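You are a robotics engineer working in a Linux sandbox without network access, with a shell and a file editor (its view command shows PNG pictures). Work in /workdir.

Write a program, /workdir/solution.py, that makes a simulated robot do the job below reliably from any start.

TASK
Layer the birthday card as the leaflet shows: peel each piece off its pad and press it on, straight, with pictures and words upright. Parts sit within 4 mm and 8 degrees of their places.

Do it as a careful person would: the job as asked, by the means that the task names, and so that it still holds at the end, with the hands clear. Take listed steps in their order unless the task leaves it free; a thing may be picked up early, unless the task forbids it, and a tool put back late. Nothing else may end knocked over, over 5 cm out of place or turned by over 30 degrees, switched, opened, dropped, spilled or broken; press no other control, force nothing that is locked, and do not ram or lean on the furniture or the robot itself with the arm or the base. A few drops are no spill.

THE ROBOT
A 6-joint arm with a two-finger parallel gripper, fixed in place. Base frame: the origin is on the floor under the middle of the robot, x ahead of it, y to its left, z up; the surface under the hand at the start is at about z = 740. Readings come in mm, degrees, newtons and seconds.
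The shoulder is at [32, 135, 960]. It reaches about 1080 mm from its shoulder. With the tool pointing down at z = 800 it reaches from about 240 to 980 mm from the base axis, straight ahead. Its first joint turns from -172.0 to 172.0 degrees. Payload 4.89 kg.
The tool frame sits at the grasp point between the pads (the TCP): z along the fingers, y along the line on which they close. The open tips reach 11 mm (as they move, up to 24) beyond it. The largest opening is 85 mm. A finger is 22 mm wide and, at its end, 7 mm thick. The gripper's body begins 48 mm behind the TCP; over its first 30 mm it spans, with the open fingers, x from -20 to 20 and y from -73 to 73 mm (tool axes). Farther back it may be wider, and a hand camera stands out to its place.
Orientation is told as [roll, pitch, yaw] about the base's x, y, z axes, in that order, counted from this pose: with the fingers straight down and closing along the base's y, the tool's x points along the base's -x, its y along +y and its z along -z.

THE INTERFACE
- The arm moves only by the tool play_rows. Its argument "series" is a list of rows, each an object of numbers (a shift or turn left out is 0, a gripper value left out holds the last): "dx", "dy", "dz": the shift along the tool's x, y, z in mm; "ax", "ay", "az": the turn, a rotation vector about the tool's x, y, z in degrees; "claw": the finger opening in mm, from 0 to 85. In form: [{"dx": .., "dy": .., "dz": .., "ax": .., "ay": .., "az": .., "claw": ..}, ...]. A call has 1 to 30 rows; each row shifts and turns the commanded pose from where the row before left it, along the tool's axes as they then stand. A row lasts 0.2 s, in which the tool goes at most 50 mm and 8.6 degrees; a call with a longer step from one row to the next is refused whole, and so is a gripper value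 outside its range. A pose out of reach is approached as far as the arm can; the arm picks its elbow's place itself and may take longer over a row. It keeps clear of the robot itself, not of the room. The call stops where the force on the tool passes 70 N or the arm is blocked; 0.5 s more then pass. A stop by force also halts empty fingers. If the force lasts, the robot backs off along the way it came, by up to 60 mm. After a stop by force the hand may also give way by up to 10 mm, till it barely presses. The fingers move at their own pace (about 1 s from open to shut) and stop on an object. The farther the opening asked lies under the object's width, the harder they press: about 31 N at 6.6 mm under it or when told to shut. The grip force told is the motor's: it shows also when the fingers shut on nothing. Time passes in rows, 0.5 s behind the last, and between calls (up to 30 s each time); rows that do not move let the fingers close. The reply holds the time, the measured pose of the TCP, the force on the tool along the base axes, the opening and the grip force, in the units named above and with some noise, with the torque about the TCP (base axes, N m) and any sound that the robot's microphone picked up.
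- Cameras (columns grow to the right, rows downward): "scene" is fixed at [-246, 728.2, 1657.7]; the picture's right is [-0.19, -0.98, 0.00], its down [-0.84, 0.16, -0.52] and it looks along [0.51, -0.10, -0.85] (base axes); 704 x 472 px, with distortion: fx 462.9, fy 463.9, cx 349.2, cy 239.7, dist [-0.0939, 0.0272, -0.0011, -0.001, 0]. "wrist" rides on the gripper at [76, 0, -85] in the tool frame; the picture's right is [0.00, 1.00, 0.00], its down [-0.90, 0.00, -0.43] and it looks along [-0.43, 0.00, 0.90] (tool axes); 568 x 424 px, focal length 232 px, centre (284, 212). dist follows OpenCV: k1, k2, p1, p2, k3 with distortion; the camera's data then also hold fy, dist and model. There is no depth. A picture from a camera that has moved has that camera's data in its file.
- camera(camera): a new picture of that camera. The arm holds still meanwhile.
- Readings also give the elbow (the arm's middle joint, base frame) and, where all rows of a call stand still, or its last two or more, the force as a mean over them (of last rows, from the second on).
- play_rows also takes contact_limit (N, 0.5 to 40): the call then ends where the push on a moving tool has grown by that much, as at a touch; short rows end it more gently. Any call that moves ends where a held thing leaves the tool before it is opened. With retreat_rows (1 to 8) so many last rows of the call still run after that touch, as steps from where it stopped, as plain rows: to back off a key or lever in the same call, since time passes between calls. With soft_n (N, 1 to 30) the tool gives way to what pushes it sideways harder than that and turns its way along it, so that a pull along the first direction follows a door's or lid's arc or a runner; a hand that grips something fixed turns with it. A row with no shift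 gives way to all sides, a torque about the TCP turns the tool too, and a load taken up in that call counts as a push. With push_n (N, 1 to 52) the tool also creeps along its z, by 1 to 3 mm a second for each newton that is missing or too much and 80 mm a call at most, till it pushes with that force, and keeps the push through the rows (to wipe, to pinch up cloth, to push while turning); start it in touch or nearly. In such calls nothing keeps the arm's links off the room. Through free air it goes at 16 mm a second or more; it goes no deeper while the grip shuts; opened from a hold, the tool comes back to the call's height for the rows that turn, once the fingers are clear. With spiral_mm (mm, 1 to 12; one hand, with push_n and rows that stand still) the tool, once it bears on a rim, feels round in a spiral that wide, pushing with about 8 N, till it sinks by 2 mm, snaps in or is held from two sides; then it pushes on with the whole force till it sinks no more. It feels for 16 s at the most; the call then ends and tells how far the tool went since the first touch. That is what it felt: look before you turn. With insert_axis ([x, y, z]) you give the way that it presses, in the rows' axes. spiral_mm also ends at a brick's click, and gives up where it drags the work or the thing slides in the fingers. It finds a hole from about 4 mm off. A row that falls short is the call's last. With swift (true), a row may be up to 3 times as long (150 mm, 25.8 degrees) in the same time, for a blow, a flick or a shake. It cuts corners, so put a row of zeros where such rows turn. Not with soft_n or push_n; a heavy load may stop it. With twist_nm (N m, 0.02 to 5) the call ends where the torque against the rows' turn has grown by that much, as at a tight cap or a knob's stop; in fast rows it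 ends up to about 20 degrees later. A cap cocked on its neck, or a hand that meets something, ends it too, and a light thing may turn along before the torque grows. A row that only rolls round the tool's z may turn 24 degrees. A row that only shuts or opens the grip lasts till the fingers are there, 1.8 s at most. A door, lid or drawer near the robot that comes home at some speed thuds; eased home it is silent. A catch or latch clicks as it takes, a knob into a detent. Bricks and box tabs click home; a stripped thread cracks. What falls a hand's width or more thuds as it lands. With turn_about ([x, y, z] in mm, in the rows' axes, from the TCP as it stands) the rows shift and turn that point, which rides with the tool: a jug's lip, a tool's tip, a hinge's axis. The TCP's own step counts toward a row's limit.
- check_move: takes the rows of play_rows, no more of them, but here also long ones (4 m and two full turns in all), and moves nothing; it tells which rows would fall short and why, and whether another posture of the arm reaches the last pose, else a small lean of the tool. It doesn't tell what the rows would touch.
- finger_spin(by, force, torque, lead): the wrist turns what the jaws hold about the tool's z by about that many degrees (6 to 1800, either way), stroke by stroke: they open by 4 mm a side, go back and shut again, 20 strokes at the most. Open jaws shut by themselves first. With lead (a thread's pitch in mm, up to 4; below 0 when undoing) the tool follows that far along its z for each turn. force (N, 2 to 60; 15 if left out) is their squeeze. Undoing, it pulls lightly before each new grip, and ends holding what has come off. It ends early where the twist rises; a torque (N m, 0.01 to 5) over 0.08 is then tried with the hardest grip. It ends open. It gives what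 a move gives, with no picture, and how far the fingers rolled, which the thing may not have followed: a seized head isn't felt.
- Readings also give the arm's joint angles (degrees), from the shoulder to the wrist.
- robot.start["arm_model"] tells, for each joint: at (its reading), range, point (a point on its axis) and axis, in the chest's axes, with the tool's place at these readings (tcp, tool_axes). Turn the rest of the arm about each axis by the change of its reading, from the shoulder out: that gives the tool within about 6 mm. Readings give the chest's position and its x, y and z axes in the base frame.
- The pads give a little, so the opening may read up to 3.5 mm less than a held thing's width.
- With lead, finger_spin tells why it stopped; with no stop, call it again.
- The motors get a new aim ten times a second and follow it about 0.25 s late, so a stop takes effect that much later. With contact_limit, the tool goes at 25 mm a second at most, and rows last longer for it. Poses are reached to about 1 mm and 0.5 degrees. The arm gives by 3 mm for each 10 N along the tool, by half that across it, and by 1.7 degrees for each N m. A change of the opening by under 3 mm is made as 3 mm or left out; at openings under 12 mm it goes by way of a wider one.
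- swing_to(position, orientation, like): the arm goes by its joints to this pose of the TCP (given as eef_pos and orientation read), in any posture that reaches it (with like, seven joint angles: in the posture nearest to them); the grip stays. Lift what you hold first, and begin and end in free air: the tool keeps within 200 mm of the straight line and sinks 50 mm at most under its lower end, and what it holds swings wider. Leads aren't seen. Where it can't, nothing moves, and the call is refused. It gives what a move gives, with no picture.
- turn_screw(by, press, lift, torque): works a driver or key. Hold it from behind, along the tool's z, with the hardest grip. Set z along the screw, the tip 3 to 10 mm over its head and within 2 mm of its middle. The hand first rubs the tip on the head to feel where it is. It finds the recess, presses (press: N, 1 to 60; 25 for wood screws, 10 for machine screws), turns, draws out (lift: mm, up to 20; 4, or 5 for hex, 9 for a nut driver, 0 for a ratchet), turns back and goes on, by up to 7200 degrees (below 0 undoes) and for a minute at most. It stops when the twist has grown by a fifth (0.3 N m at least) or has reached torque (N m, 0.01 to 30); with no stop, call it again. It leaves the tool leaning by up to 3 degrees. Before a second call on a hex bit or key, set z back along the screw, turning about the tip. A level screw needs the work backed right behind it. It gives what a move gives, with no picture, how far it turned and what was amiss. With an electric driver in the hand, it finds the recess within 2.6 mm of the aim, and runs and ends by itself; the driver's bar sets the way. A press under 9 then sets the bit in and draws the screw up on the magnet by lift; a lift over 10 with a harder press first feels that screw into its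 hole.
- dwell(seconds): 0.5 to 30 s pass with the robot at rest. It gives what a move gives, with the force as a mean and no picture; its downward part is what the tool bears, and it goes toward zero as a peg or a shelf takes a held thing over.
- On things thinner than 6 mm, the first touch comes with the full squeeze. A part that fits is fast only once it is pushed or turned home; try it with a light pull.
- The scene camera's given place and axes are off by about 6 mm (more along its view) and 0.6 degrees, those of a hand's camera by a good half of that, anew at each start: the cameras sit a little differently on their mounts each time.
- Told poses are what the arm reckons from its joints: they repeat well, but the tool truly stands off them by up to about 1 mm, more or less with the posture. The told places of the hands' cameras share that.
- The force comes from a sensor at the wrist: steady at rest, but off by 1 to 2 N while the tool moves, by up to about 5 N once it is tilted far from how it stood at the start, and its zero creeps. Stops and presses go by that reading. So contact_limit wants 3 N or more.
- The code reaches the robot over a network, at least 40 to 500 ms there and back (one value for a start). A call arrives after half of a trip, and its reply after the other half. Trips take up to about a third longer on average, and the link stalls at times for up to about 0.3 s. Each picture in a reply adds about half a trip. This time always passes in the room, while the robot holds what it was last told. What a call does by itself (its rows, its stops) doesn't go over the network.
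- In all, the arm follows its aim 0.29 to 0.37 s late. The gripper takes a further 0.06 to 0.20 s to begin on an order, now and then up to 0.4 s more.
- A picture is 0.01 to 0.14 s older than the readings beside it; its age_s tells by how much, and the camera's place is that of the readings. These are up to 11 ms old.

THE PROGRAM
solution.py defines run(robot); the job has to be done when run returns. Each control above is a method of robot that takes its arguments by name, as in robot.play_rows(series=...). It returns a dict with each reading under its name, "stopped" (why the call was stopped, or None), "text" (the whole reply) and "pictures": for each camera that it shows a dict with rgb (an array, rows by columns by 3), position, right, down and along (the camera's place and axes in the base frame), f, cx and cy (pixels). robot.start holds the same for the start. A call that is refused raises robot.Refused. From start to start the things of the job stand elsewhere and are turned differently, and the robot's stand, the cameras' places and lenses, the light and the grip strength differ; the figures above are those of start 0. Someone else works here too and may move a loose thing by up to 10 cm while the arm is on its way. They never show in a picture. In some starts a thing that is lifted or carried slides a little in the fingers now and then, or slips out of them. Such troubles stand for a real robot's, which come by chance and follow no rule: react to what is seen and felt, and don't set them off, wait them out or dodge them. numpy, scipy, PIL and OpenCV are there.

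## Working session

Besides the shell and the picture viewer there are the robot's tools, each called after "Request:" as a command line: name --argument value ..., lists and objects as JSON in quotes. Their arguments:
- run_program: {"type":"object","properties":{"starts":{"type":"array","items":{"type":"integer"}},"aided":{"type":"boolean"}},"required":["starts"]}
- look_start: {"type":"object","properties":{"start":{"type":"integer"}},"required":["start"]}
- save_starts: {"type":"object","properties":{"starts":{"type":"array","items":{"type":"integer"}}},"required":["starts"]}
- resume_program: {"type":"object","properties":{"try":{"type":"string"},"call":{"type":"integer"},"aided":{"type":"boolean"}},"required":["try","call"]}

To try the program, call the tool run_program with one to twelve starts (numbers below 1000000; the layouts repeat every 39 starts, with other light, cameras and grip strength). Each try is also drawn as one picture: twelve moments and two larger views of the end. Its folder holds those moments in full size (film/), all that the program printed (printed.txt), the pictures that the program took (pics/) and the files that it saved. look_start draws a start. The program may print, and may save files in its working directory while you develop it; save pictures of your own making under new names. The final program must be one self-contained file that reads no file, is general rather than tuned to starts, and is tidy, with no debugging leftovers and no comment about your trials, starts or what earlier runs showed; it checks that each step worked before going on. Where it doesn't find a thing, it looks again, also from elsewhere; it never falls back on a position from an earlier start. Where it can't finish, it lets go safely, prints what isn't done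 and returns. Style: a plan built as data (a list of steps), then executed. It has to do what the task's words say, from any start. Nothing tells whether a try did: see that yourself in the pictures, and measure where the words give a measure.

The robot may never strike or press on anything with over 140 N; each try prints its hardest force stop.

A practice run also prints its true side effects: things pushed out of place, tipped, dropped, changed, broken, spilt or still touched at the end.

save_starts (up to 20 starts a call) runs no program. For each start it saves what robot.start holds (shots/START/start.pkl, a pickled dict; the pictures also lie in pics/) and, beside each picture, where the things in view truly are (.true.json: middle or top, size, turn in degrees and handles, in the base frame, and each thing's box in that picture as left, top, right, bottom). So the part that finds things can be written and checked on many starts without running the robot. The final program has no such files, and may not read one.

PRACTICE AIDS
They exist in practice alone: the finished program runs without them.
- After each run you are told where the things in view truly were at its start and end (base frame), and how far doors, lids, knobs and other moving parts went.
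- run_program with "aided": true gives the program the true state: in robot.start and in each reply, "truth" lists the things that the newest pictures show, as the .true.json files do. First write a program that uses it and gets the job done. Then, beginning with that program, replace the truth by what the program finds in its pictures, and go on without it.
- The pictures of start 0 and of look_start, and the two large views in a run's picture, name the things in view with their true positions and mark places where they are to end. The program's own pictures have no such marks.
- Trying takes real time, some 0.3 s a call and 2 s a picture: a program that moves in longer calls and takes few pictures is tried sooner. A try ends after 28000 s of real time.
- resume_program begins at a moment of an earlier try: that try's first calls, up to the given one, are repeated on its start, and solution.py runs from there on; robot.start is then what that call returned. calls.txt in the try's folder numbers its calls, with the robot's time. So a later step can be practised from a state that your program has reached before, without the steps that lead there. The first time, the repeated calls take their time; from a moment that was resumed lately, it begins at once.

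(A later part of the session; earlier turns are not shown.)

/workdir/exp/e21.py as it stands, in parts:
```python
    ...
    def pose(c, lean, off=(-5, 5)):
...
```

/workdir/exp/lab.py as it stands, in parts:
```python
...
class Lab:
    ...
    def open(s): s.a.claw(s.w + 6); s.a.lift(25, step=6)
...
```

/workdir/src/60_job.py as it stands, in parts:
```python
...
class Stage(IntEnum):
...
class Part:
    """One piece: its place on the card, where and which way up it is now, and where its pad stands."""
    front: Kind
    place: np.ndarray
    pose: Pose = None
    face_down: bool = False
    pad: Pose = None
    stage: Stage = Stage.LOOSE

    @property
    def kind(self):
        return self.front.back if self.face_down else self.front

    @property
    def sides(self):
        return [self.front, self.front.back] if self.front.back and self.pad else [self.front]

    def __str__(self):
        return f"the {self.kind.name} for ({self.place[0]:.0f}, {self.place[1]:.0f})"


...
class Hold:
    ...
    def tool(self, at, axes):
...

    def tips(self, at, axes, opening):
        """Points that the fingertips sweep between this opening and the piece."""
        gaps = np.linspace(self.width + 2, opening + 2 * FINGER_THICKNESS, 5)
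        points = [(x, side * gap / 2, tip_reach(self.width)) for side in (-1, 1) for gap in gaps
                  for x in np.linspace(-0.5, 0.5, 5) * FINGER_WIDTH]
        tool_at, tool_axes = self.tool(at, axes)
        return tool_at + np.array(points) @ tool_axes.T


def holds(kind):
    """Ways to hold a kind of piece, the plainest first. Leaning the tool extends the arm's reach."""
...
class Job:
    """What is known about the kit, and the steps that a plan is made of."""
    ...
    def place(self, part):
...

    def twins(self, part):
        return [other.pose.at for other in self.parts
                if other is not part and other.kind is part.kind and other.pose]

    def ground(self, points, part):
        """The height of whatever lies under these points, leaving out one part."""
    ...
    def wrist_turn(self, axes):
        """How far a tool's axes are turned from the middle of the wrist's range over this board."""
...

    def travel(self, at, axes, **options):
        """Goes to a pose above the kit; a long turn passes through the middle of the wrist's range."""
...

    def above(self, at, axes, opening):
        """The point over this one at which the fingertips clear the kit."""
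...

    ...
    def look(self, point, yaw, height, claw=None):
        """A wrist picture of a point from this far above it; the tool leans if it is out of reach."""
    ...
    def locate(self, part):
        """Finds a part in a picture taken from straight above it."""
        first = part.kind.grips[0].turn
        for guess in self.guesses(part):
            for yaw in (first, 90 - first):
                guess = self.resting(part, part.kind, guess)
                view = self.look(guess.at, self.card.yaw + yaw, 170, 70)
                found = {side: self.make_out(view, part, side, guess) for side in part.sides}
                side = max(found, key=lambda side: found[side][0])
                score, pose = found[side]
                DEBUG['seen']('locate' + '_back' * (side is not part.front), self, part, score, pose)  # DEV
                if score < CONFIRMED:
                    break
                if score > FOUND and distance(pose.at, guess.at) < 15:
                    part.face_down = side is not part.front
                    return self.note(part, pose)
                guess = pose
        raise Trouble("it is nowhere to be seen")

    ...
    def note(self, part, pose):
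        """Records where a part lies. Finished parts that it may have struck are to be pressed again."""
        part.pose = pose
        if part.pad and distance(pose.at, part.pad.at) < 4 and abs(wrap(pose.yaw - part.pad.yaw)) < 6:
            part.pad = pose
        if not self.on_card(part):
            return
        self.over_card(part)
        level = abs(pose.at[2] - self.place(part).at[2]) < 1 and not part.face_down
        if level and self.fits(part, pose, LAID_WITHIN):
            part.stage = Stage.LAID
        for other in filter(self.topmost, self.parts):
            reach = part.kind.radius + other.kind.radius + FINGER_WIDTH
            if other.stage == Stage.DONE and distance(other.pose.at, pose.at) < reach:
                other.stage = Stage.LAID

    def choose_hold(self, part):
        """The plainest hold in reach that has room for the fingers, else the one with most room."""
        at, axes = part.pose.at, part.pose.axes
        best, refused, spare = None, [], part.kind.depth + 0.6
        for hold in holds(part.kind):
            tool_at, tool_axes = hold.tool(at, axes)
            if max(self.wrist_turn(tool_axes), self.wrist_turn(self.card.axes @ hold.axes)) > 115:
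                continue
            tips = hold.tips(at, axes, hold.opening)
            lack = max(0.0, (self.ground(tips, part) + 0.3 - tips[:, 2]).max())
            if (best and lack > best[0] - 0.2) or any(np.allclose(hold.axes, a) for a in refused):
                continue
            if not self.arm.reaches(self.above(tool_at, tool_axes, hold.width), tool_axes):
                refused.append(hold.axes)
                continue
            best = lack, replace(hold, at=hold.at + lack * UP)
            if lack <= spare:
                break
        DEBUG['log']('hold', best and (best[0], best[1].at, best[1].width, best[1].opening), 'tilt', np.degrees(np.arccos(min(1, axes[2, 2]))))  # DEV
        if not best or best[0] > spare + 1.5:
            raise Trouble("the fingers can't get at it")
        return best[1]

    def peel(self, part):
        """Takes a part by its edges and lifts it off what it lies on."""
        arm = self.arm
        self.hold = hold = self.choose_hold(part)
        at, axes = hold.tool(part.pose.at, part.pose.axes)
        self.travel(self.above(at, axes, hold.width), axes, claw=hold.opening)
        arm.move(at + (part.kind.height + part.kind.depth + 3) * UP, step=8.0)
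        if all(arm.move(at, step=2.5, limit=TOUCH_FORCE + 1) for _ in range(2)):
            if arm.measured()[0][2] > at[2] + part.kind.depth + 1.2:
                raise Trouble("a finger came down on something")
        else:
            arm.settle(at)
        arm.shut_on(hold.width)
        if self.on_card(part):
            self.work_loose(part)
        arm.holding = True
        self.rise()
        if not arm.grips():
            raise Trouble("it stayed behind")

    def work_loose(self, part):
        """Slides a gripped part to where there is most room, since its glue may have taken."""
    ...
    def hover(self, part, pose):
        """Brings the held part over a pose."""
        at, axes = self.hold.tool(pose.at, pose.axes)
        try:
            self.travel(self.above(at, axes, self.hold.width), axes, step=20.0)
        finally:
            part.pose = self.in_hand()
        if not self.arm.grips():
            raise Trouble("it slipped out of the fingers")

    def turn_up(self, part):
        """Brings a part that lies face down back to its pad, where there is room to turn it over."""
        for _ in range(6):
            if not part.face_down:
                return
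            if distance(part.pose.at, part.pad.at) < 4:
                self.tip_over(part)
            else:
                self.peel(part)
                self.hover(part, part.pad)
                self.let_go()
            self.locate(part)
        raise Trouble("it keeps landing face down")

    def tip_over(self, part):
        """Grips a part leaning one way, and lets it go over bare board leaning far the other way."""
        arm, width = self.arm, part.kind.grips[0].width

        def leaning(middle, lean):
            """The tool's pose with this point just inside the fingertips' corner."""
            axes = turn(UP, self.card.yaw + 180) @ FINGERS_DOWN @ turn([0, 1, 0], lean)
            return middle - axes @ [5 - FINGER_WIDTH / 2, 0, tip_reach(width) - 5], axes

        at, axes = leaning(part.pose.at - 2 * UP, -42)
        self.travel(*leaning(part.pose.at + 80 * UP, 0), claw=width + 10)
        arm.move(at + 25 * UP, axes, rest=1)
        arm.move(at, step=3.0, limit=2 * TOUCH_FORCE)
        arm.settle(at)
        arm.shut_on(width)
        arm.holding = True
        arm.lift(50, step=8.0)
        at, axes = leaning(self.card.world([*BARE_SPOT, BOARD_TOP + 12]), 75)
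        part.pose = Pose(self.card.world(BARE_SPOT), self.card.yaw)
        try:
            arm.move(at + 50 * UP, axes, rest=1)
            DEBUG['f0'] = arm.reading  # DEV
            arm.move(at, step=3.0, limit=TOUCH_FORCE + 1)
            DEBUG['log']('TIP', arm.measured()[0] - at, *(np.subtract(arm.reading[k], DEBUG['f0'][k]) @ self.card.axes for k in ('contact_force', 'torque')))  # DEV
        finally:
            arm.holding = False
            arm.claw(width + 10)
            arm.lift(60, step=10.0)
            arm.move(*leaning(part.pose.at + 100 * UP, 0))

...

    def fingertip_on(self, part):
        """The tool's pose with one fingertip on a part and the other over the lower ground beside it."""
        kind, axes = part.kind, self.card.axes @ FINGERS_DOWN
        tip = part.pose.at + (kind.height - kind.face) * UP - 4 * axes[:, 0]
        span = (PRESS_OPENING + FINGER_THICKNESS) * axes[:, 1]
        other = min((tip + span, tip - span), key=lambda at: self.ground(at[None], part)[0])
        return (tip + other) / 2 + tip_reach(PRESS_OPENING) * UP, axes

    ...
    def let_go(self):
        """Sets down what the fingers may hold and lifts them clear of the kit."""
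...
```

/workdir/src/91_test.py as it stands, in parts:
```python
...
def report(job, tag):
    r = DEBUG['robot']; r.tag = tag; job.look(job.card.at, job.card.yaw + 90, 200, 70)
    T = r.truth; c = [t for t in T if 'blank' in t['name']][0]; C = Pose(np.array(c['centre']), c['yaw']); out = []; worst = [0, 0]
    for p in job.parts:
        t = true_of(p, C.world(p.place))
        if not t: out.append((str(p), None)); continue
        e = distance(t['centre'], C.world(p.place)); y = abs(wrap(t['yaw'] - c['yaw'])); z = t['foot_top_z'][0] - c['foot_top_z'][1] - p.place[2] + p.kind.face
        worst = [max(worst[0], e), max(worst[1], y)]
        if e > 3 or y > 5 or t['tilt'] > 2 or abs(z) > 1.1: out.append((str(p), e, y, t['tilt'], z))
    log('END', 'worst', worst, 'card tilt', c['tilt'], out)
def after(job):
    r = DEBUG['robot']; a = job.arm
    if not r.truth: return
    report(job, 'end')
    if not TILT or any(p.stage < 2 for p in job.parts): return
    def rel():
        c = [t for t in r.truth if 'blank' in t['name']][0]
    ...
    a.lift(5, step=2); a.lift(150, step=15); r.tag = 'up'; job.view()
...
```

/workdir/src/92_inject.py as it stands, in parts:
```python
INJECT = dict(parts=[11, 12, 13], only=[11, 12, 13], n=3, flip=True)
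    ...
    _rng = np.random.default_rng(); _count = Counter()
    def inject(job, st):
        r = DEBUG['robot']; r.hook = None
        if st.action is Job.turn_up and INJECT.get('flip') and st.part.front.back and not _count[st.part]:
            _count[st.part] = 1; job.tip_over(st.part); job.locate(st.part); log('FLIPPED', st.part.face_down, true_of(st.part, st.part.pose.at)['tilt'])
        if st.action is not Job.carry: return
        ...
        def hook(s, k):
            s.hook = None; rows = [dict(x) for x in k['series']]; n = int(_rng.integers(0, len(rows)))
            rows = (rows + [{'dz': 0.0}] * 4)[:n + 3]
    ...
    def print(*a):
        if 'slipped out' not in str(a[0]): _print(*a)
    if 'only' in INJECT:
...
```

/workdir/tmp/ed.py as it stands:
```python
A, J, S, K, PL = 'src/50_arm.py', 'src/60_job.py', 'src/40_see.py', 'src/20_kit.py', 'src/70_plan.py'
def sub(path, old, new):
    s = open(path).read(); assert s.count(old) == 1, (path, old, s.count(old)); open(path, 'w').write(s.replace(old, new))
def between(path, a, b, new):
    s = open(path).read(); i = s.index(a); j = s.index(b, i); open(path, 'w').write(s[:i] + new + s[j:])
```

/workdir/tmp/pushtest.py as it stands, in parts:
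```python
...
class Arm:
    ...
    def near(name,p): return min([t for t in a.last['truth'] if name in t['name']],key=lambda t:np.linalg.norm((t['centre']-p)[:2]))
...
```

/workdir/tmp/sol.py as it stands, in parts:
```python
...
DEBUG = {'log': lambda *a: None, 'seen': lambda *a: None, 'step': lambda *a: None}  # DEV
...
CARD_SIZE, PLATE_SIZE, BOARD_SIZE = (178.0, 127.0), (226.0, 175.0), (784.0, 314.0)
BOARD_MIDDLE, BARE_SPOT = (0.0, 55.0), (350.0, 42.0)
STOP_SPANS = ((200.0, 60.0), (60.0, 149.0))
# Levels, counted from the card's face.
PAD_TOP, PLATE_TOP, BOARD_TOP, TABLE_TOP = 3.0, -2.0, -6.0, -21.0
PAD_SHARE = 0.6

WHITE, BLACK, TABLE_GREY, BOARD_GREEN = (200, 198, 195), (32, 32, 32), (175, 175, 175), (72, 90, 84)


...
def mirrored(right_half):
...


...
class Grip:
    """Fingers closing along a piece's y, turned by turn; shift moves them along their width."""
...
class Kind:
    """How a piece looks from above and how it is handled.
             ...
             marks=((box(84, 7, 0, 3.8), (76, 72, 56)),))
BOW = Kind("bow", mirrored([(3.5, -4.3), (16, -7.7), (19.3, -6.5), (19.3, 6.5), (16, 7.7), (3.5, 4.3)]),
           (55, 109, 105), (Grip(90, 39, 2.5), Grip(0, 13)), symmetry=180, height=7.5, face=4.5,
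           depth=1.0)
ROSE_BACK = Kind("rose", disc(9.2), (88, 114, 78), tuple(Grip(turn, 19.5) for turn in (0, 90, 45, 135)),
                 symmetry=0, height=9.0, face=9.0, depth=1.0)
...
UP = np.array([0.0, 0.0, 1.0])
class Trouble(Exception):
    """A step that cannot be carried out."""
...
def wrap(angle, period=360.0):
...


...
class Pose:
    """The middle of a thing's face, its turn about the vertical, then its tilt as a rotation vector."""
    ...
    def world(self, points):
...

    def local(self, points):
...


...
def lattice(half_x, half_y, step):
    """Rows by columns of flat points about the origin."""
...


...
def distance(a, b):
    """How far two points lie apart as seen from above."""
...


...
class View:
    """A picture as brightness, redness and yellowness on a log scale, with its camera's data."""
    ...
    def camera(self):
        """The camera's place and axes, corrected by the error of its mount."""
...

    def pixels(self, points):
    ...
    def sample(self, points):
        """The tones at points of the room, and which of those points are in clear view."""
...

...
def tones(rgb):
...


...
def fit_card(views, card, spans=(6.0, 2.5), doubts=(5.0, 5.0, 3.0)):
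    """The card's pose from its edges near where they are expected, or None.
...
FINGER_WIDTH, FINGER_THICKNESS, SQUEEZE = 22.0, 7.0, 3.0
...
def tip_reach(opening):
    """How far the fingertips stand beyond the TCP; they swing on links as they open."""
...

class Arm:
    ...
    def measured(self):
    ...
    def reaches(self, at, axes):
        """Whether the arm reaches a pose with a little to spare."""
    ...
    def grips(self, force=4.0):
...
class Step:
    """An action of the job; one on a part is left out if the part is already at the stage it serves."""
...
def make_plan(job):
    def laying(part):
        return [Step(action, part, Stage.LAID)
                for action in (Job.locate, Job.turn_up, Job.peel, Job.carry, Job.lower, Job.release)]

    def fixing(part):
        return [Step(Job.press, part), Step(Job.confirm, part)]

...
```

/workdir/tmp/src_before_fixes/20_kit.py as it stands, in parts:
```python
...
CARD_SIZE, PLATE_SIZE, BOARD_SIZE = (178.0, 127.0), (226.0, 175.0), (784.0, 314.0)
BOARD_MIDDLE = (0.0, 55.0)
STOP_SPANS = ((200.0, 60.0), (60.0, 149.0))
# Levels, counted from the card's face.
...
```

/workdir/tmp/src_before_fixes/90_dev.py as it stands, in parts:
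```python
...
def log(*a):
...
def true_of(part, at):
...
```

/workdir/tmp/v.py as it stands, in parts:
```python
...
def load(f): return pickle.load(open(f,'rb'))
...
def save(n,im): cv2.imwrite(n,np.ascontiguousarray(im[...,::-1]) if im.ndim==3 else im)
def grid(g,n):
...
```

```bash
cd /workdir && python3 - <<'EOF'
import sys; sys.path.insert(0,'tmp')
from v import *; from sol import *
g=[]
for pat in ('063_start17/072','063_start17/073','063_start17/074'):
    d=load(glob.glob('runs/'+pat+'*.pkl')[0]); print(pat,{k:d['last'][k] for k in ('eef_pos','orientation','joint angles','elbow','opening')}); g.append(cv2.resize(d['pic']['rgb'],(480,358)))
fs=sorted(glob.glob('runs/063_start9/*_12.pkl'))
for f in fs[:3]:
    d=load(f); print(f,{k:d['last'][k] for k in ('eef_pos','orientation','joint angles','elbow','opening')})
g.append(cv2.resize(d['pic']['rgb'],(480,358)))
for f in (sorted(glob.glob('runs/063_start9/film/*'))[-2],sorted(glob.glob('runs/063_start17/film/*'))[-2]): g.append(cv2.resize(cv2.imread(f)[...,::-1],(480,358)))
save('tmp/a.png',grid(g,3))
EOF
grep blocked runs/063_start17/log.txt | grep ^stop | cut -c60-; grep -E "^(stop|hold)" runs/063_start9/log.txt | tail -9 | cut -c1-25,60-
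```

```text
063_start17/072 {'eef_pos': [522.9, 422.3, 837.0], 'orientation': [0.0, -0.1, 45.0], 'joint angles': [30.0, 29.6, 0.0, 100.0, 129.7, 90.0, -15.0], 'elbow': [239.0, 110.8, 1329.1], 'opening': 69.9}
063_start17/073 {'eef_pos': [277.9, 743.6, 850.1], 'orientation': [0.0, -0.3, 44.9], 'joint angles': [63.7, 46.0, 0.0, 68.6, 114.8, 90.1, 18.8], 'elbow': [189.1, 277.1, 1255.0], 'opening': 69.9}
063_start17/074 {'eef_pos': [357.8, 667.8, 846.2], 'orientation': [-0.3, -0.1, -45.0], 'joint angles': [55.4, 40.9, 0.0, 78.4, 119.1, 90.0, 100.4], 'elbow': [212.1, 232.9, 1281.1], 'opening': 69.9}
runs/063_start9/025_locate_12.pkl {'eef_pos': [561.8, 59.5, 852.1], 'orientation': [0.0, 0.0, -89.6], 'joint angles': [-8.6, 14.9, 0.0, 120.0, 134.8, 90.0, 81.0], 'elbow': [169.1, -10.1, 1371.1], 'opening': 70.1}
runs/063_start9/026_turn_up_12.pkl {'eef_pos': [619.5, -116.0, 844.6], 'orientation': [-0.1, 0.1, -89.8], 'joint angles': [-25.3, 23.1, 0.0, 109.3, 132.2, 89.9, 64.5], 'elbow': [213.9, -65.0, 1351.3], 'opening': 70.4}
runs/063_start9/027_locate_12.pkl {'eef_pos': [620.2, -108.7, 848.4], 'orientation': [0.2, 0.0, -90.1], 'joint angles': [-24.6, 22.5, 0.0, 109.5, 132.3, 89.9, 65.5], 'elbow': [211.1, -61.0, 1352.9], 'opening': 70.4}
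ething [573.7 378.5 830.6]
ething [571.5 377.4 828.3]
ething [573.4 378.0 830.2]
ething [699.1 523.5 831.8]
hold [1.3 [0.00 0.00 14.8
stop stopped in row 6: thmuch a [620.6 -61.6 785.1]
stop stopped in row 3: thmuch a [620.7 -61.6 785.1]
hold [1.3 [0.00 0.00 14.8
stop stopped in row 6: thmuch a [620.8 -61.2 785.5]
stop stopped in row 3: thmuch a [620.9 -61.2 785.5]
hold [1.3 [0.00 0.00 14.8
stop stopped in row 6: thmuch a [621.0 -61.6 785.3]
stop stopped in row 3: thmuch a [621.0 -61.6 785.3]
```

View /workdir/tmp/a.png

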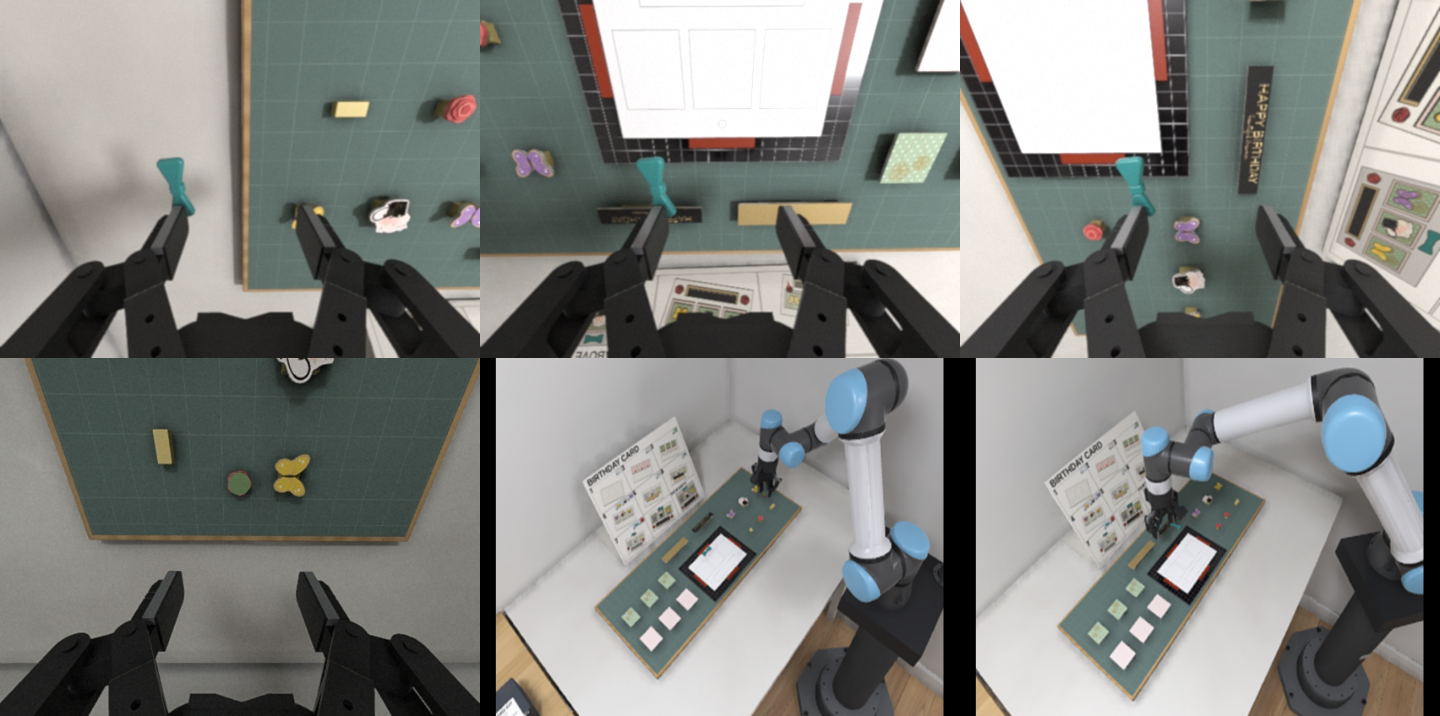

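```bash
cd /workdir && grep -c "def inspect" src/60_job.py; python3 - <<'EOF'
import sys; sys.path.insert(0,'tmp')
from ed import *
between(K, 'BOW = Kind(', 'ROSE_BACK', '''LOOPS = mirrored([(3.5, -4.3), (16, -7.7), (19.3, -6.5), (19.3, 6.5), (16, 7.7), (3.5, 4.3)])
BOW_BACK = Kind("bow", LOOPS, (55, 109, 105), (Grip(90, 39, 2.5), Grip(0, 13)),
                symmetry=180, height=7.5, face=7.5, depth=1.0)
BOW = replace(BOW_BACK, face=4.5, back=BOW_BACK)
''')
sub(J, '''    face_down: bool = False
''', '''    face_down: bool = False
    strayed: bool = False
''')
sub(J, '''        return [self.front, self.front.back] if self.front.back and self.pad else [self.front]
''', '''        """The sides to look for: both, if it may have turned over and their colours tell."""
        front, back = self.front, self.front.back
        return [front, back] if self.pad and back and back.colour != front.colour else [self.kind]
''')
sub(J, "other.kind is part.kind and other.pose]", "other.front is part.front and other.pose]")
between(J, '        """Points that the fingertips sweep', "        tool_at, tool_axes = self.tool", '''        """Points that the fingertips, and the shoulders behind them, sweep as they close on the piece."""
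        reach = tip_reach(self.width)
        profile = [(y, reach) for y in np.linspace(self.width / 2 + 1, opening / 2 + FINGER_THICKNESS, 5)]
        profile.append((opening / 2 + FINGER_THICKNESS + 5, reach - 5))
        points = [(x, side * y, z) for side in (-1, 1) for y, z in profile
                  for x in np.linspace(-0.5, 0.5, 5) * FINGER_WIDTH]
''')
sub(J, """                view = self.look(guess.at, self.card.yaw + yaw, 170, 70)
""", """                aim = np.clip(self.card.local(guess.at), (-350, -130, 0), (350, 170, 20))
                view = self.look(self.card.world(aim), self.card.yaw + yaw, 170, 70)
""")
sub(J, """        part.pose = pose
        if part.pad and distance(pose.at, part.pad.at) < 4 and abs(wrap(pose.yaw - part.pad.yaw)) < 6:
            part.pad = pose
""", """        if not part.pose or distance(pose.at, part.pose.at) > 3:
            part.failed_holds = ()
        part.pose = pose
        if part.pad and distance(pose.at, part.pad.at) < 4 and abs(wrap(pose.yaw - part.pad.yaw)) < 6:
            part.pad = pose
        else:
            part.strayed = True
""")
sub(J, "    pad: Pose = None\n", "    pad: Pose = None\n    failed_holds: tuple = ()\n")
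between(J, "    def choose_hold", "    def peel", '''    def choose_hold(self, part):
        """The plainest hold in reach with room for the fingers, avoiding ways that have failed."""
        at, axes = part.pose.at, part.pose.axes
        best, least, refused, spare = None, np.inf, [], part.kind.depth + 0.6
        for hold in holds(part.kind):
            tool_at, tool_axes = hold.tool(at, axes)
            if max(self.wrist_turn(tool_axes), self.wrist_turn(self.card.axes @ hold.axes)) > 115:
                continue
            tips = hold.tips(at, axes, hold.opening)
            lack = max(0.0, (self.ground(tips, part) + 0.3 - tips[:, 2]).max())
            cost = lack + 10 * sum(abs(tool_axes[:, 1] @ way) > 0.9 for way in part.failed_holds)
            if lack > spare + 1.5 or cost > least - 0.2 or any(np.allclose(hold.axes, a) for a in refused):
                continue
            if not self.arm.reaches(self.above(tool_at, tool_axes, hold.width), tool_axes):
                refused.append(hold.axes)
                continue
            best, least = replace(hold, at=hold.at + lack * UP), cost
            if cost <= spare:
                break
        DEBUG['log']('hold', best and (least, best.at, best.width, best.opening), 'tilt', np.degrees(np.arccos(min(1, axes[2, 2]))))  # DEV
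        if not best:
            raise Trouble("the fingers can't get at it")
        return best

''')
sub(J, """        self.travel(self.above(at, axes, hold.width), axes, claw=hold.opening)
""", """        part.failed_holds += (axes[:, 1],)
        self.travel(self.above(at, axes, hold.width), axes, claw=hold.opening)
""")
sub(J, """            raise Trouble("it stayed behind")
""", """            raise Trouble("it stayed behind")
        part.failed_holds = ()
""")
sub(J, "BOARD_TOP + 12]), 75)", "BOARD_TOP + 20]), 75)")
sub(J, "        part.pose = Pose(self.card.world(BARE_SPOT), self.card.yaw)\n", "        part.pose, part.face_down = Pose(self.card.world(BARE_SPOT), part.pose.yaw), False\n")
sub(J, "            DEBUG['f0'] = arm.reading  # DEV\n", "")
between(J, "            DEBUG['log']('TIP'", "        finally:\n            arm.holding = False", "            DEBUG['log']('tip', arm.measured()[0] - at)  # DEV\n")
sub(J, "self.hover(part, part.pad)", "self.hover(part, Pose(part.pad.at, self.card.yaw - part.kind.grips[0].turn))")
sub(J, "    def fingertip_on", '''    def inspect(self, part):
        """Tells which way up a fallen part lies whose sides look alike: face down, its bulk is higher."""
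        if not (part.strayed and part.front.back and len(part.sides) == 1):
            return
        foot = Pose(self.card.world(part.place[:2]), self.card.yaw)
        views = [self.look(foot.world([x, 0]), foot.yaw + 90, 170, 70) for x in (-90, 90)]
        card = fit_card(views, self.card, doubts=(5.0, 5.0, 3.0, 5.0)) or self.card
        height = bulk_level(views, part.kind, foot) - card.at[2]
        DEBUG['log']('bulk', height, card.at[2] - self.card.at[2]); DEBUG['seen']('insp', self, part, 0, foot)  # DEV
        part.face_down = height > part.kind.height / 2
        if part.face_down:
            raise Trouble("it lies face down")

    def fingertip_on''')
sub(PL, """        return [Step(action, part, Stage.LAID)
                for action in (Job.locate, Job.turn_up, Job.peel, Job.carry, Job.lower, Job.release)]""", """        return [Step(action, part, Stage.LAID)
                for action in (Job.locate, Job.turn_up, Job.peel, Job.carry, Job.lower, Job.release)]""")
sub(PL, "[Step(Job.press, part), Step(Job.confirm, part)]", "[Step(action, part) for action in (Job.inspect, Job.press, Job.confirm)]")
open(S, 'a').write('''

def bulk_level(views, kind, near):
    """The height at which the views' rays through the middle of a strongly coloured piece meet."""
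    points, hue = near.world(lattice(*kind.size / 2 + 8, 0.5)), tones(kind.colour)[1:]
    across, eyes = [], []
    for view in views:
        found = view.sample(points)[0][..., 1:] - tones(view.gain * 100)[1:]
        coloured = points[found @ hue > 0.55 * hue @ hue]
        if not len(coloured):
            raise Trouble("it doesn't lie in its place")
        eye = view.camera()[0]
        ray = coloured.mean(0) - eye
        across.append(np.eye(3) - np.outer(ray, ray) / (ray @ ray))
        eyes.append(across[-1] @ eye)
    return np.linalg.solve(sum(across), sum(eyes))[2]
''')
I = 'src/92_inject.py'
sub(I, "n = int(_rng.integers(0, len(rows)))", "n = int(_rng.integers(0, max(1, len(rows) - 2)))")
sub(I, "if 'slipped out' not in str(a[0]): _print(*a)", "if 'slipped out' not in str(a[0]) and not ('only' in INJECT and 'Not done' in str(a[0])): _print(*a)")
sub(I, "job.tip_over(st.part); job.locate(st.part); log('FLIPPED', st.part.face_down, true_of(st.part, st.part.pose.at)['tilt'])", "flip(job, st.part)")
sub(I, "    def inject(job, st):", """    def flip(job, p):
        if p.front is BOW: job.peel(p); job.hover(p, Pose(p.pad.at, job.card.yaw - 90)); job.let_go(); job.locate(p)
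        job.tip_over(p); job.locate(p); log('flipped', p.face_down, true_of(p, p.pose.at)['tilt'])
    def inject(job, st):""")
sub('src/91_test.py', "    for p in job.parts:\n        t = true_of", "    for i, p in enumerate(job.parts):\n        if INJECT and i not in INJECT.get('only', [i]) or p.stage == 0 and job.parts[i - 1].stage == 0: continue\n        t = true_of")
sub('src/91_test.py', "y = abs(wrap(t['yaw'] - c['yaw']))", "y = abs(wrap(t['yaw'] - c['yaw'], p.front.symmetry or 1e-9))")
EOF
sed -i '1s/.*/INJECT = dict(parts=[11], only=[11], n=1, flip=True)/' src/92_inject.py; src/make.sh dev
cat > tmp/drops.sh <<'EOF'
for d in runs/$1_*; do echo; echo -n $d; grep -E "^(drop|locate|tip|fail|bulk|insp)" $d/log.txt | awk '/^drop/{printf "\n%s", $0} /^tip/{printf "\nTIP"} /^bulk/{printf " BULK %s %s",$2,$3} /^insp/{printf "(t%s)",$NF} /^fail/{if($0!~/slipped/)printf " FAIL(%s %s %s)",$3,$4,$5} /^locate/{printf " %s%s/t%s", ($1=="locate"?"":"B"), $4, $NF}' | cut -c1-220; done
EOF
```

```text
0
```

Request:
run_program --starts '[9,17,21,25]' --aided true

```text
start 9: the program ran to its end; ended at 190 s after 96 calls; force stops 0; side effects: none; picture: runs/064_start9/film.png
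truly, at the start (base frame, mm): floral mat middle [560.0, 455.0, 766.0], turned -90.0 degrees; dandelion tile middle [660.0, 455.0, 766.0], turned -90.0 degrees; floral mat middle [560.0, 537.0, 766.0], turned -90.0 degrees; dandelion tile middle [660.0, 537.0, 766.0], turned -90.0 degrees; floral mat middle [560.0, 619.0, 766.0], turned -90.0 degrees; dandelion tile middle [660.0, 619.0, 766.0], turned -90.0 degrees; mug topper middle [660.0, 25.0, 766.0], turned -90.0 degrees; purple butterfly topper middle [660.0, 105.0, 766.0], turned -90.0 degrees; yellow butterfly topper middle [660.0, -55.0, 766.0], turned -90.0 degrees; champagne foil strip middle [720.0, 355.0, 766.0], turned -90.0 degrees; sentiment strip middle [720.0, 205.0, 766.0], turned -90.0 degrees; paper rose middle [560.0, 105.0, 769.0], turned -90.0 degrees; paper rose middle [560.0, 45.0, 769.0], turned -90.0 degrees; resin bow middle [560.0, -35.0, 768.0], turned -90.0 degrees
truly, at the end (base frame, mm): floral mat middle [560.0, 455.0, 766.0], turned -90.0 degrees; dandelion tile middle [660.0, 455.0, 766.0], turned -90.0 degrees; floral mat middle [560.0, 537.0, 766.0], turned -90.0 degrees; dandelion tile middle [660.0, 537.0, 766.0], turned -90.0 degrees; floral mat middle [560.0, 619.0, 766.0], turned -90.0 degrees; dandelion tile middle [660.0, 619.0, 766.0], turned -90.0 degrees; mug topper middle [660.0, 25.0, 766.0], turned -90.0 degrees; purple butterfly topper middle [660.0, 105.0, 766.0], turned -90.0 degrees; yellow butterfly topper middle [660.0, -55.0, 766.0], turned -90.0 degrees; champagne foil strip middle [720.0, 355.0, 766.0], turned -90.0 degrees; sentiment strip middle [720.0, 205.0, 766.0], turned -90.0 degrees; paper rose middle [560.0, 105.0, 769.0], turned -90.0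 degrees; paper rose middle [560.0, 45.0, 769.0], turned -90.0 degrees; resin bow middle [628.0, 279.0, 765.0], turned -90.0 degrees; penciled card blank middle [574.0, 280.0, 760.0], turned -90.0 degrees; card making board middle [630.0, 280.0, 752.0], turned -90.0 degrees
end END worst [2.2 0] card tilt 0 []

start 17: the program ran to its end; ended at 230 s after 110 calls; force stops 0; side effects: none; picture: runs/064_start17/film.png
truly, at the start (base frame, mm): floral mat middle [74.0, 788.0, 766.0], turned -45.0 degrees; dandelion tile middle [145.0, 859.0, 766.0], turned -45.0 degrees; floral mat middle [16.0, 846.0, 766.0], turned -45.0 degrees; dandelion tile middle [87.0, 917.0, 766.0], turned -45.0 degrees; floral mat middle [-42.0, 904.0, 766.0], turned -45.0 degrees; dandelion tile middle [29.0, 975.0, 766.0], turned -45.0 degrees; mug topper middle [449.0, 555.0, 766.0], turned -45.0 degrees; purple butterfly topper middle [392.0, 612.0, 766.0], turned -45.0 degrees; yellow butterfly topper middle [506.0, 499.0, 766.0], turned -45.0 degrees; champagne foil strip middle [258.0, 831.0, 766.0], turned -45.0 degrees; sentiment strip middle [364.0, 725.0, 766.0], turned -45.0 degrees; paper rose middle [322.0, 541.0, 769.0], turned -45.0 degrees; paper rose middle [364.0, 499.0, 769.0], turned -45.0 degrees; resin bow middle [421.0, 442.0, 768.0], turned -45.0 degrees
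truly, at the end (base frame, mm): floral mat middle [74.0, 788.0, 766.0], turned -45.0 degrees; dandelion tile middle [145.0, 859.0, 766.0], turned -45.0 degrees; floral mat middle [16.0, 846.0, 766.0], turned -45.0 degrees; dandelion tile middle [87.0, 917.0, 766.0], turned -45.0 degrees; floral mat middle [-42.0, 904.0, 766.0], turned -45.0 degrees; dandelion tile middle [29.0, 975.0, 766.0], turned -45.0 degrees; mug topper middle [449.0, 555.0, 766.0], turned -45.0 degrees; purple butterfly topper middle [392.0, 612.0, 766.0], turned -45.0 degrees; yellow butterfly topper middle [506.0, 499.0, 766.0], turned -45.0 degrees; champagne foil strip middle [258.0, 831.0, 766.0], turned -45.0 degrees; sentiment strip middle [364.0, 725.0, 766.0], turned -45.0 degrees; paper rose middle [322.0, 541.0, 769.0], turned -45.0 degrees; paper rose middle [364.0, 499.0, 769.0], turned -45.0 degrees; resin bow middle [422.0, 442.0, 768.0], turned -135.0 degrees; penciled card blank middle [209.0, 675.0, 760.0], turned -45.0 degrees; card making board middle [247.0, 714.0, 752.0], turned -45.0 degrees
turn_up failed on the bow for (0, 52): the arm was stopped: stopped in row 7: the arm was blocked (forearm on something outside); the commanded pose is now the measured one
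inspect failed on the bow for (0, 52): it lies face down
turn_up failed on the bow for (0, 52): the arm was stopped: stopped in row 7: the arm was blocked (forearm on something outside); the commanded pose is now the measured one
turn_up failed on the bow for (0, 52): the arm was stopped: stopped in row 7: the arm was blocked (forearm on something outside); the commanded pose is now the measured one
turn_up failed on the bow for (0, 52): the arm was stopped: stopped in row 7: the arm was blocked (forearm on something outside); the commanded pose is now the measured one
turn_up failed on the bow for (0, 52): the arm was stopped: stopped in row 7: the arm was blocked (forearm on something outside); the commanded pose is now the measured one
The hand could not get clear: the arm was stopped: stopped in row 2: the arm was blocked; the commanded pose is now the measured one
end END worst [0 0] card tilt 0 []

start 21: the program ran to its end; ended at 284 s after 153 calls; force stops 0; side effects: none; picture: runs/064_start21/film.png
truly, at the start (base frame, mm): floral mat middle [560.0, 455.0, 766.0], turned -90.0 degrees; dandelion tile middle [660.0, 455.0, 766.0], turned -90.0 degrees; floral mat middle [560.0, 537.0, 766.0], turned -90.0 degrees; dandelion tile middle [660.0, 537.0, 766.0], turned -90.0 degrees; floral mat middle [560.0, 619.0, 766.0], turned -90.0 degrees; dandelion tile middle [660.0, 619.0, 766.0], turned -90.0 degrees; mug topper middle [660.0, 25.0, 766.0], turned -90.0 degrees; purple butterfly topper middle [660.0, 105.0, 766.0], turned -90.0 degrees; yellow butterfly topper middle [660.0, -55.0, 766.0], turned -90.0 degrees; champagne foil strip middle [720.0, 355.0, 766.0], turned -90.0 degrees; sentiment strip middle [720.0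, 205.0, 766.0], turned -90.0 degrees; paper rose middle [560.0, 105.0, 769.0], turned -90.0 degrees; paper rose middle [560.0, 45.0, 769.0], turned -90.0 degrees; resin bow middle [560.0, -35.0, 768.0], turned -90.0 degrees
truly, at the end (base frame, mm): floral mat middle [560.0, 455.0, 766.0], turned -90.0 degrees; dandelion tile middle [660.0, 455.0, 766.0], turned -90.0 degrees; floral mat middle [560.0, 537.0, 766.0], turned -90.0 degrees; dandelion tile middle [660.0, 537.0, 766.0], turned -90.0 degrees; floral mat middle [560.0, 619.0, 766.0], turned -90.0 degrees; dandelion tile middle [660.0, 619.0, 766.0], turned -90.0 degrees; mug topper middle [660.0, 25.0, 766.0], turned -90.0 degrees; purple butterfly topper middle [660.0, 105.0, 766.0], turned -90.0 degrees; yellow butterfly topper middle [660.0, -55.0, 766.0], turned -90.0 degrees; champagne foil strip middle [720.0, 355.0, 766.0], turned -90.0 degrees; sentiment strip middle [720.0, 205.0, 766.0], turned -90.0 degrees; paper rose middle [560.0, 105.0, 769.0], turned -90.0 degrees; paper rose middle [560.0, 45.0, 769.0], turned -90.0 degrees; resin bow middle [625.0, 282.0, 765.0], turned -90.0 degrees; penciled card blank middle [574.0, 280.0, 760.0], turned -90.0 degrees; card making board middle [630.0, 280.0, 752.0], turned -90.0 degrees
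inspect failed on the bow for (0, 52): it lies face down
press_11 MOVED 2.0 0.56
end END worst [2.2 0] card tilt 0 []

start 25: the program ran to its end; ended at 436 s after 276 calls; force stops 0; side effects: bc bow is still touched; picture: runs/064_start25/film.png
truly, at the start (base frame, mm): floral mat middle [216.0, 718.0, 766.0], turned -45.0 degrees; dandelion tile middle [286.0, 788.0, 766.0], turned -45.0 degrees; floral mat middle [158.0, 776.0, 766.0], turned -45.0 degrees; dandelion tile middle [228.0, 846.0, 766.0], turned -45.0 degrees; floral mat middle [100.0, 834.0, 766.0], turned -45.0 degrees; dandelion tile middle [170.0, 904.0, 766.0], turned -45.0 degrees; mug topper middle [590.0, 484.0, 766.0], turned -45.0 degrees; purple butterfly topper middle [534.0, 541.0, 766.0], turned -45.0 degrees; yellow butterfly topper middle [647.0, 428.0, 766.0], turned -45.0 degrees; champagne foil strip middle [400.0, 760.0, 766.0], turned -45.0 degrees; sentiment strip middle [506.0, 654.0, 766.0], turned -45.0 degrees; paper rose middle [463.0, 470.0, 769.0], turned -45.0 degrees; paper rose middle [506.0, 428.0, 769.0], turned -45.0 degrees; resin bow middle [562.0, 371.0, 768.0], turned -45.0 degrees; penciled card blank middle [350.0, 605.0, 760.0], turned -45.0 degrees; card making board middle [389.0, 643.0, 752.0], turned -45.0 degrees
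truly, at the end (base frame, mm): floral mat middle [216.0, 718.0, 766.0], turned -45.0 degrees; dandelion tile middle [286.0, 788.0, 766.0], turned -45.0 degrees; floral mat middle [158.0, 776.0, 766.0], turned -45.0 degrees; dandelion tile middle [228.0, 846.0, 766.0], turned -45.0 degrees; floral mat middle [100.0, 834.0, 766.0], turned -45.0 degrees; dandelion tile middle [170.0, 904.0, 766.0], turned -45.0 degrees; mug topper middle [590.0, 484.0, 766.0], turned -45.0 degrees; purple butterfly topper middle [534.0, 541.0, 766.0], turned -45.0 degrees; yellow butterfly topper middle [647.0, 428.0, 766.0], turned -45.0 degrees; champagne foil strip middle [400.0, 760.0, 766.0], turned -45.0 degrees; sentiment strip middle [506.0, 654.0, 766.0], turned -45.0 degrees; paper rose middle [463.0, 470.0, 769.0], turned -45.0 degrees; paper rose middle [506.0, 428.0, 769.0], turned -45.0 degrees; resin bow middle [411.0, 620.0, 849.0], turned 33.0 degrees; penciled card blank middle [350.0, 605.0, 760.0], turned -45.0 degrees; card making board middle [389.0, 643.0, 752.0], turned -45.0 degrees
peel failed on the bow for (0, 52): the fingers didn't close on it
locate failed on the bow for (0, 52): it is nowhere to be seen
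locate failed on the bow for (0, 52): it is nowhere to be seen
locate failed on the bow for (0, 52): it is nowhere to be seen
locate failed on the bow for (0, 52): it is nowhere to be seen
locate failed on the bow for (0, 52): it is nowhere to be seen
locate failed on the bow for (0, 52): it is nowhere to be seen
end END worst [0 0] card tilt 0 []
```

```bash
cd /workdir && bash tmp/drops.sh 064; echo; grep -B8 -m1 "didn't close" runs/064_start25/log.txt | cut -c1-160; python3 - <<'EOF'
import sys; sys.path.insert(0,'tmp')
from v import *; from sol import *
g=[]
for s in (17,25,9):
    f=sorted(glob.glob(f'runs/064_start{s}/000*.pkl'))[0]; d=load(f); v=View(d['pic'],False)
    c=Pose(*load(sorted(glob.glob(f'runs/064_start{s}/*survey*.pkl'))[0])['card'])
    P=c.world(lattice(800,520,2.5)[::-1])+TABLE_TOP*UP; m=v.pixels(P).astype(np.float32)
    im=cv2.remap(d['pic']['rgb'],m,None,cv2.INTER_LINEAR)
    for x in range(-700,800,100): cv2.line(im,(int((x+800)/2.5),203),(int((x+800)/2.5),213),(255,0,0),1)
    g.append(im)
fs=sorted(glob.glob('runs/064_start25/*locate_11.pkl'))
g.append(cv2.resize(load(fs[2])['pic']['rgb'],g[0].shape[1::-1]))
save('tmp/a.png',grid(g,2))
EOF
```

```text
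runs/064_start17 0.85/t0 0.87/t0 FAIL(arm was stopped:) 0.86/t0
drop 11 [[249.7 12.6 -2.3] -44.0 180] 0.88/t180 0.90/t180 BULK 4.4 -0.41(t180) FAIL(lies face down) B0.71/t180 B0.89/t180 FAIL(arm was stopped:) B0.88/t180 FAIL(arm was stopped:) B0.89/t180 FAIL(arm was stopped:) B0.89/t

runs/064_start21 0.83/t0 0.84/t0
TIP 0.89/t180
drop 11 [[291.2 40.6 -2.8] -103.1 180] 0.90/t180 0.91/t180 BULK 4.7 -0.35(t180) FAIL(lies face down) B0.73/t180 B0.84/t180
TIP 0.93/t0 BULK 3.2 -0.46(t0)

runs/064_start25 0.82/t0 0.84/t0
TIP 0.49/t90 0.51/t90 FAIL(fingers didn't close) 0.17/t89 0.18/t93 FAIL(is nowhere to) 0.19/t98 0.18/t97 FAIL(is nowhere to) 0.18/t98 0.18/t98 FAIL(is nowhere to) 0.18/t98 0.17/t98 FAIL(is nowhere to) 0.17/t98 0.19/t98 F

runs/064_start9 0.80/t0 0.82/t0
TIP 0.84/t180
drop 11 [[172.6 29.7 -2.5] -61.2 0] 0.84/t0 0.88/t0 BULK 3.4 -0.45(t0)

grip 38.7 18.1
tip [-5.9 3.0 0.13]
locate pic 11 0.49 vs place [346.1 -11.1 -6.0] -103.9 vs truth [-1.1 0.71 -3.0] -13.9 tilt 90
locate pic 12 0.51 vs place [347.0 -11.9 -6.0] -103.9 vs truth [-0.27 -0.02 -3.0] -13.9 tilt 90
flipped False 90
-- peel_11 the bow for (0, 52) 127.0 cpu 16.0
hold [1.3 [0.00 0.00 19.4] 13 25.0] tilt 0.00
grip 7.7 3.1
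fail the fingers didn't close on it
```

View /workdir/tmp/a.png

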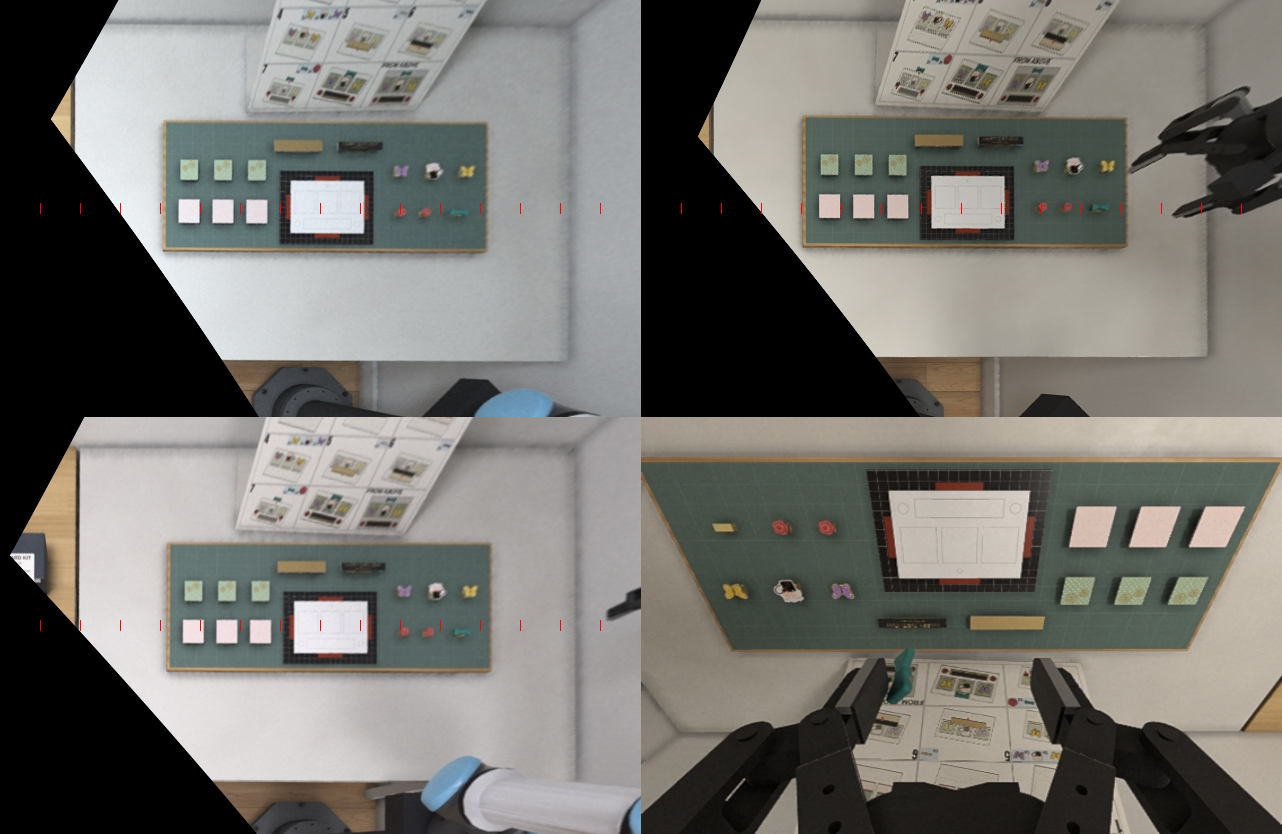

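```bash
cd /workdir; python3 - <<'EOF'
import sys; sys.path.insert(0,'tmp')
from v import *; from sol import *
g=[]
for f in sorted(glob.glob('runs/064_start25/*_11.pkl'))[3:7]+sorted(glob.glob('runs/064_*/*inspect*.pkl')):
    d=load(f); v=View(d['pic'],True); v.mount=d['mount']
    t=[t for t in d['truth'] if 'bow' in t['name']][0]; p=v.pixels(np.array(t['centre'],float)).astype(int); r=40 if '25' in f[:17] else 30
    im=cv2.resize(d['pic']['rgb'][p[1]-r:p[1]+r,p[0]-r:p[0]+r],(280,280),interpolation=cv2.INTER_CUBIC)
    g.append(cv2.putText(im,str(t['tilt']),(5,20),0,.6,(255,0,0),2))
save('tmp/a.png',grid(g,4))
EOF
```

```text
(no output)
```

View /workdir/tmp/a.png

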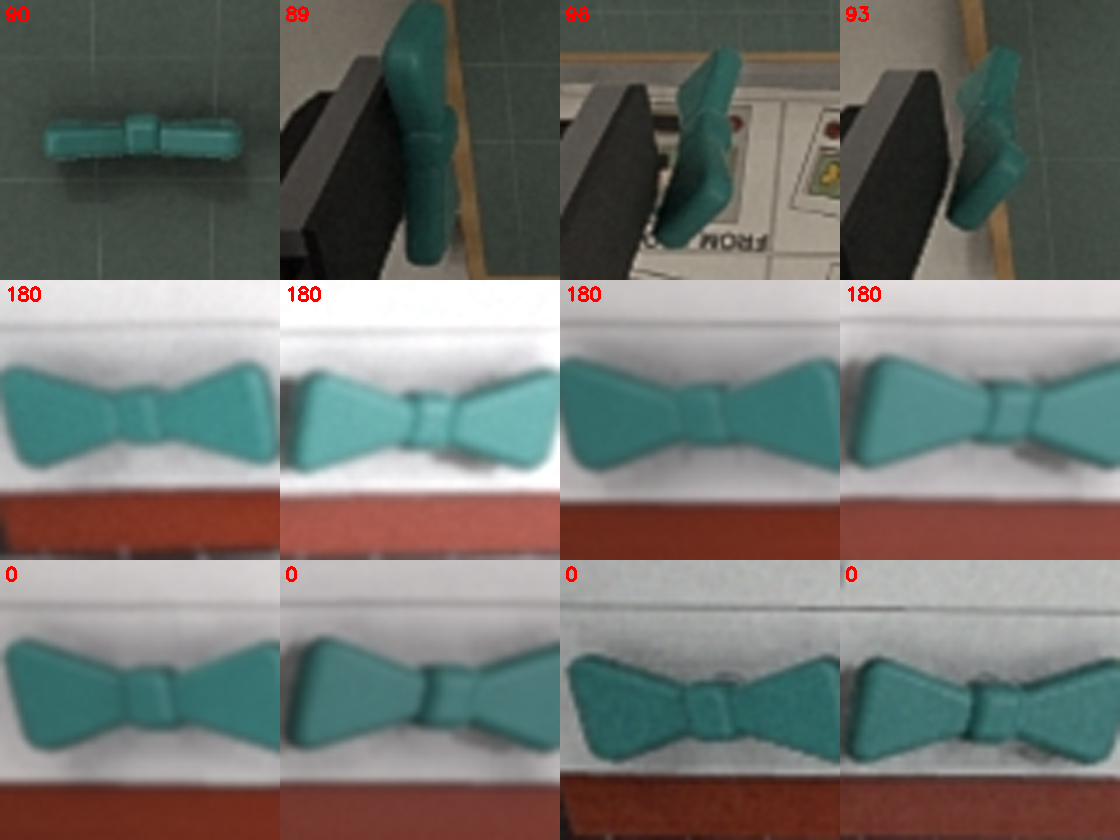

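```bash
cd /workdir && grep -c "TURNING_SPOT" src/60_job.py; python3 - <<'EOF'
import sys; sys.path.insert(0,'tmp')
from ed import *
sub(K, "height=7.5, face=7.5", "height=7.5, face=6.0")
sub(K, "BOARD_MIDDLE, BARE_SPOT = (0.0, 55.0), (350.0, 42.0)\n", "BOARD_MIDDLE = (0.0, 55.0)\n")
sub(K, "PAD_SHARE = 0.6\n", "PAD_SHARE = 0.6\n# A leaning hand has room to pick up near the first of these places and to let go at the second.\nTURNING_SPOT, BARE_SPOT = (175.0, 0.0), (340.0, 35.0)\n")
sub(J, "height > part.kind.height / 2\n", "height > 0.53 * part.kind.height\n")
between(J, "    def turn_up", "    def tip_over", '''    def turn_up(self, part):
        """Puts a part that lies face down on a free pad, and turns it over from there."""
        pads = [other.pad for other in self.parts if other is part or other.stage > Stage.LOOSE]
        for _ in range(6):
            if not part.face_down:
                return
            pad = min(filter(None, pads), key=lambda pad: distance(self.card.local(pad.at), TURNING_SPOT))
            if distance(part.pose.at, pad.at) < 4:
                self.tip_over(part)
            else:
                self.peel(part)
                self.hover(part, Pose(pad.at, self.card.yaw - part.kind.grips[0].turn))
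                self.let_go()
            self.locate(part)
        raise Trouble("it keeps landing face down")

''')
sub(J, "leaning(part.pose.at - 2 * UP, -42)", "leaning(np.r_[part.pose.at[:2], self.card.at[2] + PAD_TOP + 6.7], -42)")
sub('src/91_test.py', "    report(job, 'end')\n", """    p = job.parts[11]
    if p.stage == 2 and not p.strayed: p.strayed = True; r.tag = 'inspect'; job.inspect(p)
    report(job, 'end')
""")
EOF
sed -i '1s/.*/INJECT = dict(parts=range(14), n=1)/' src/92_inject.py; src/make.sh dev
```

```text
0
```

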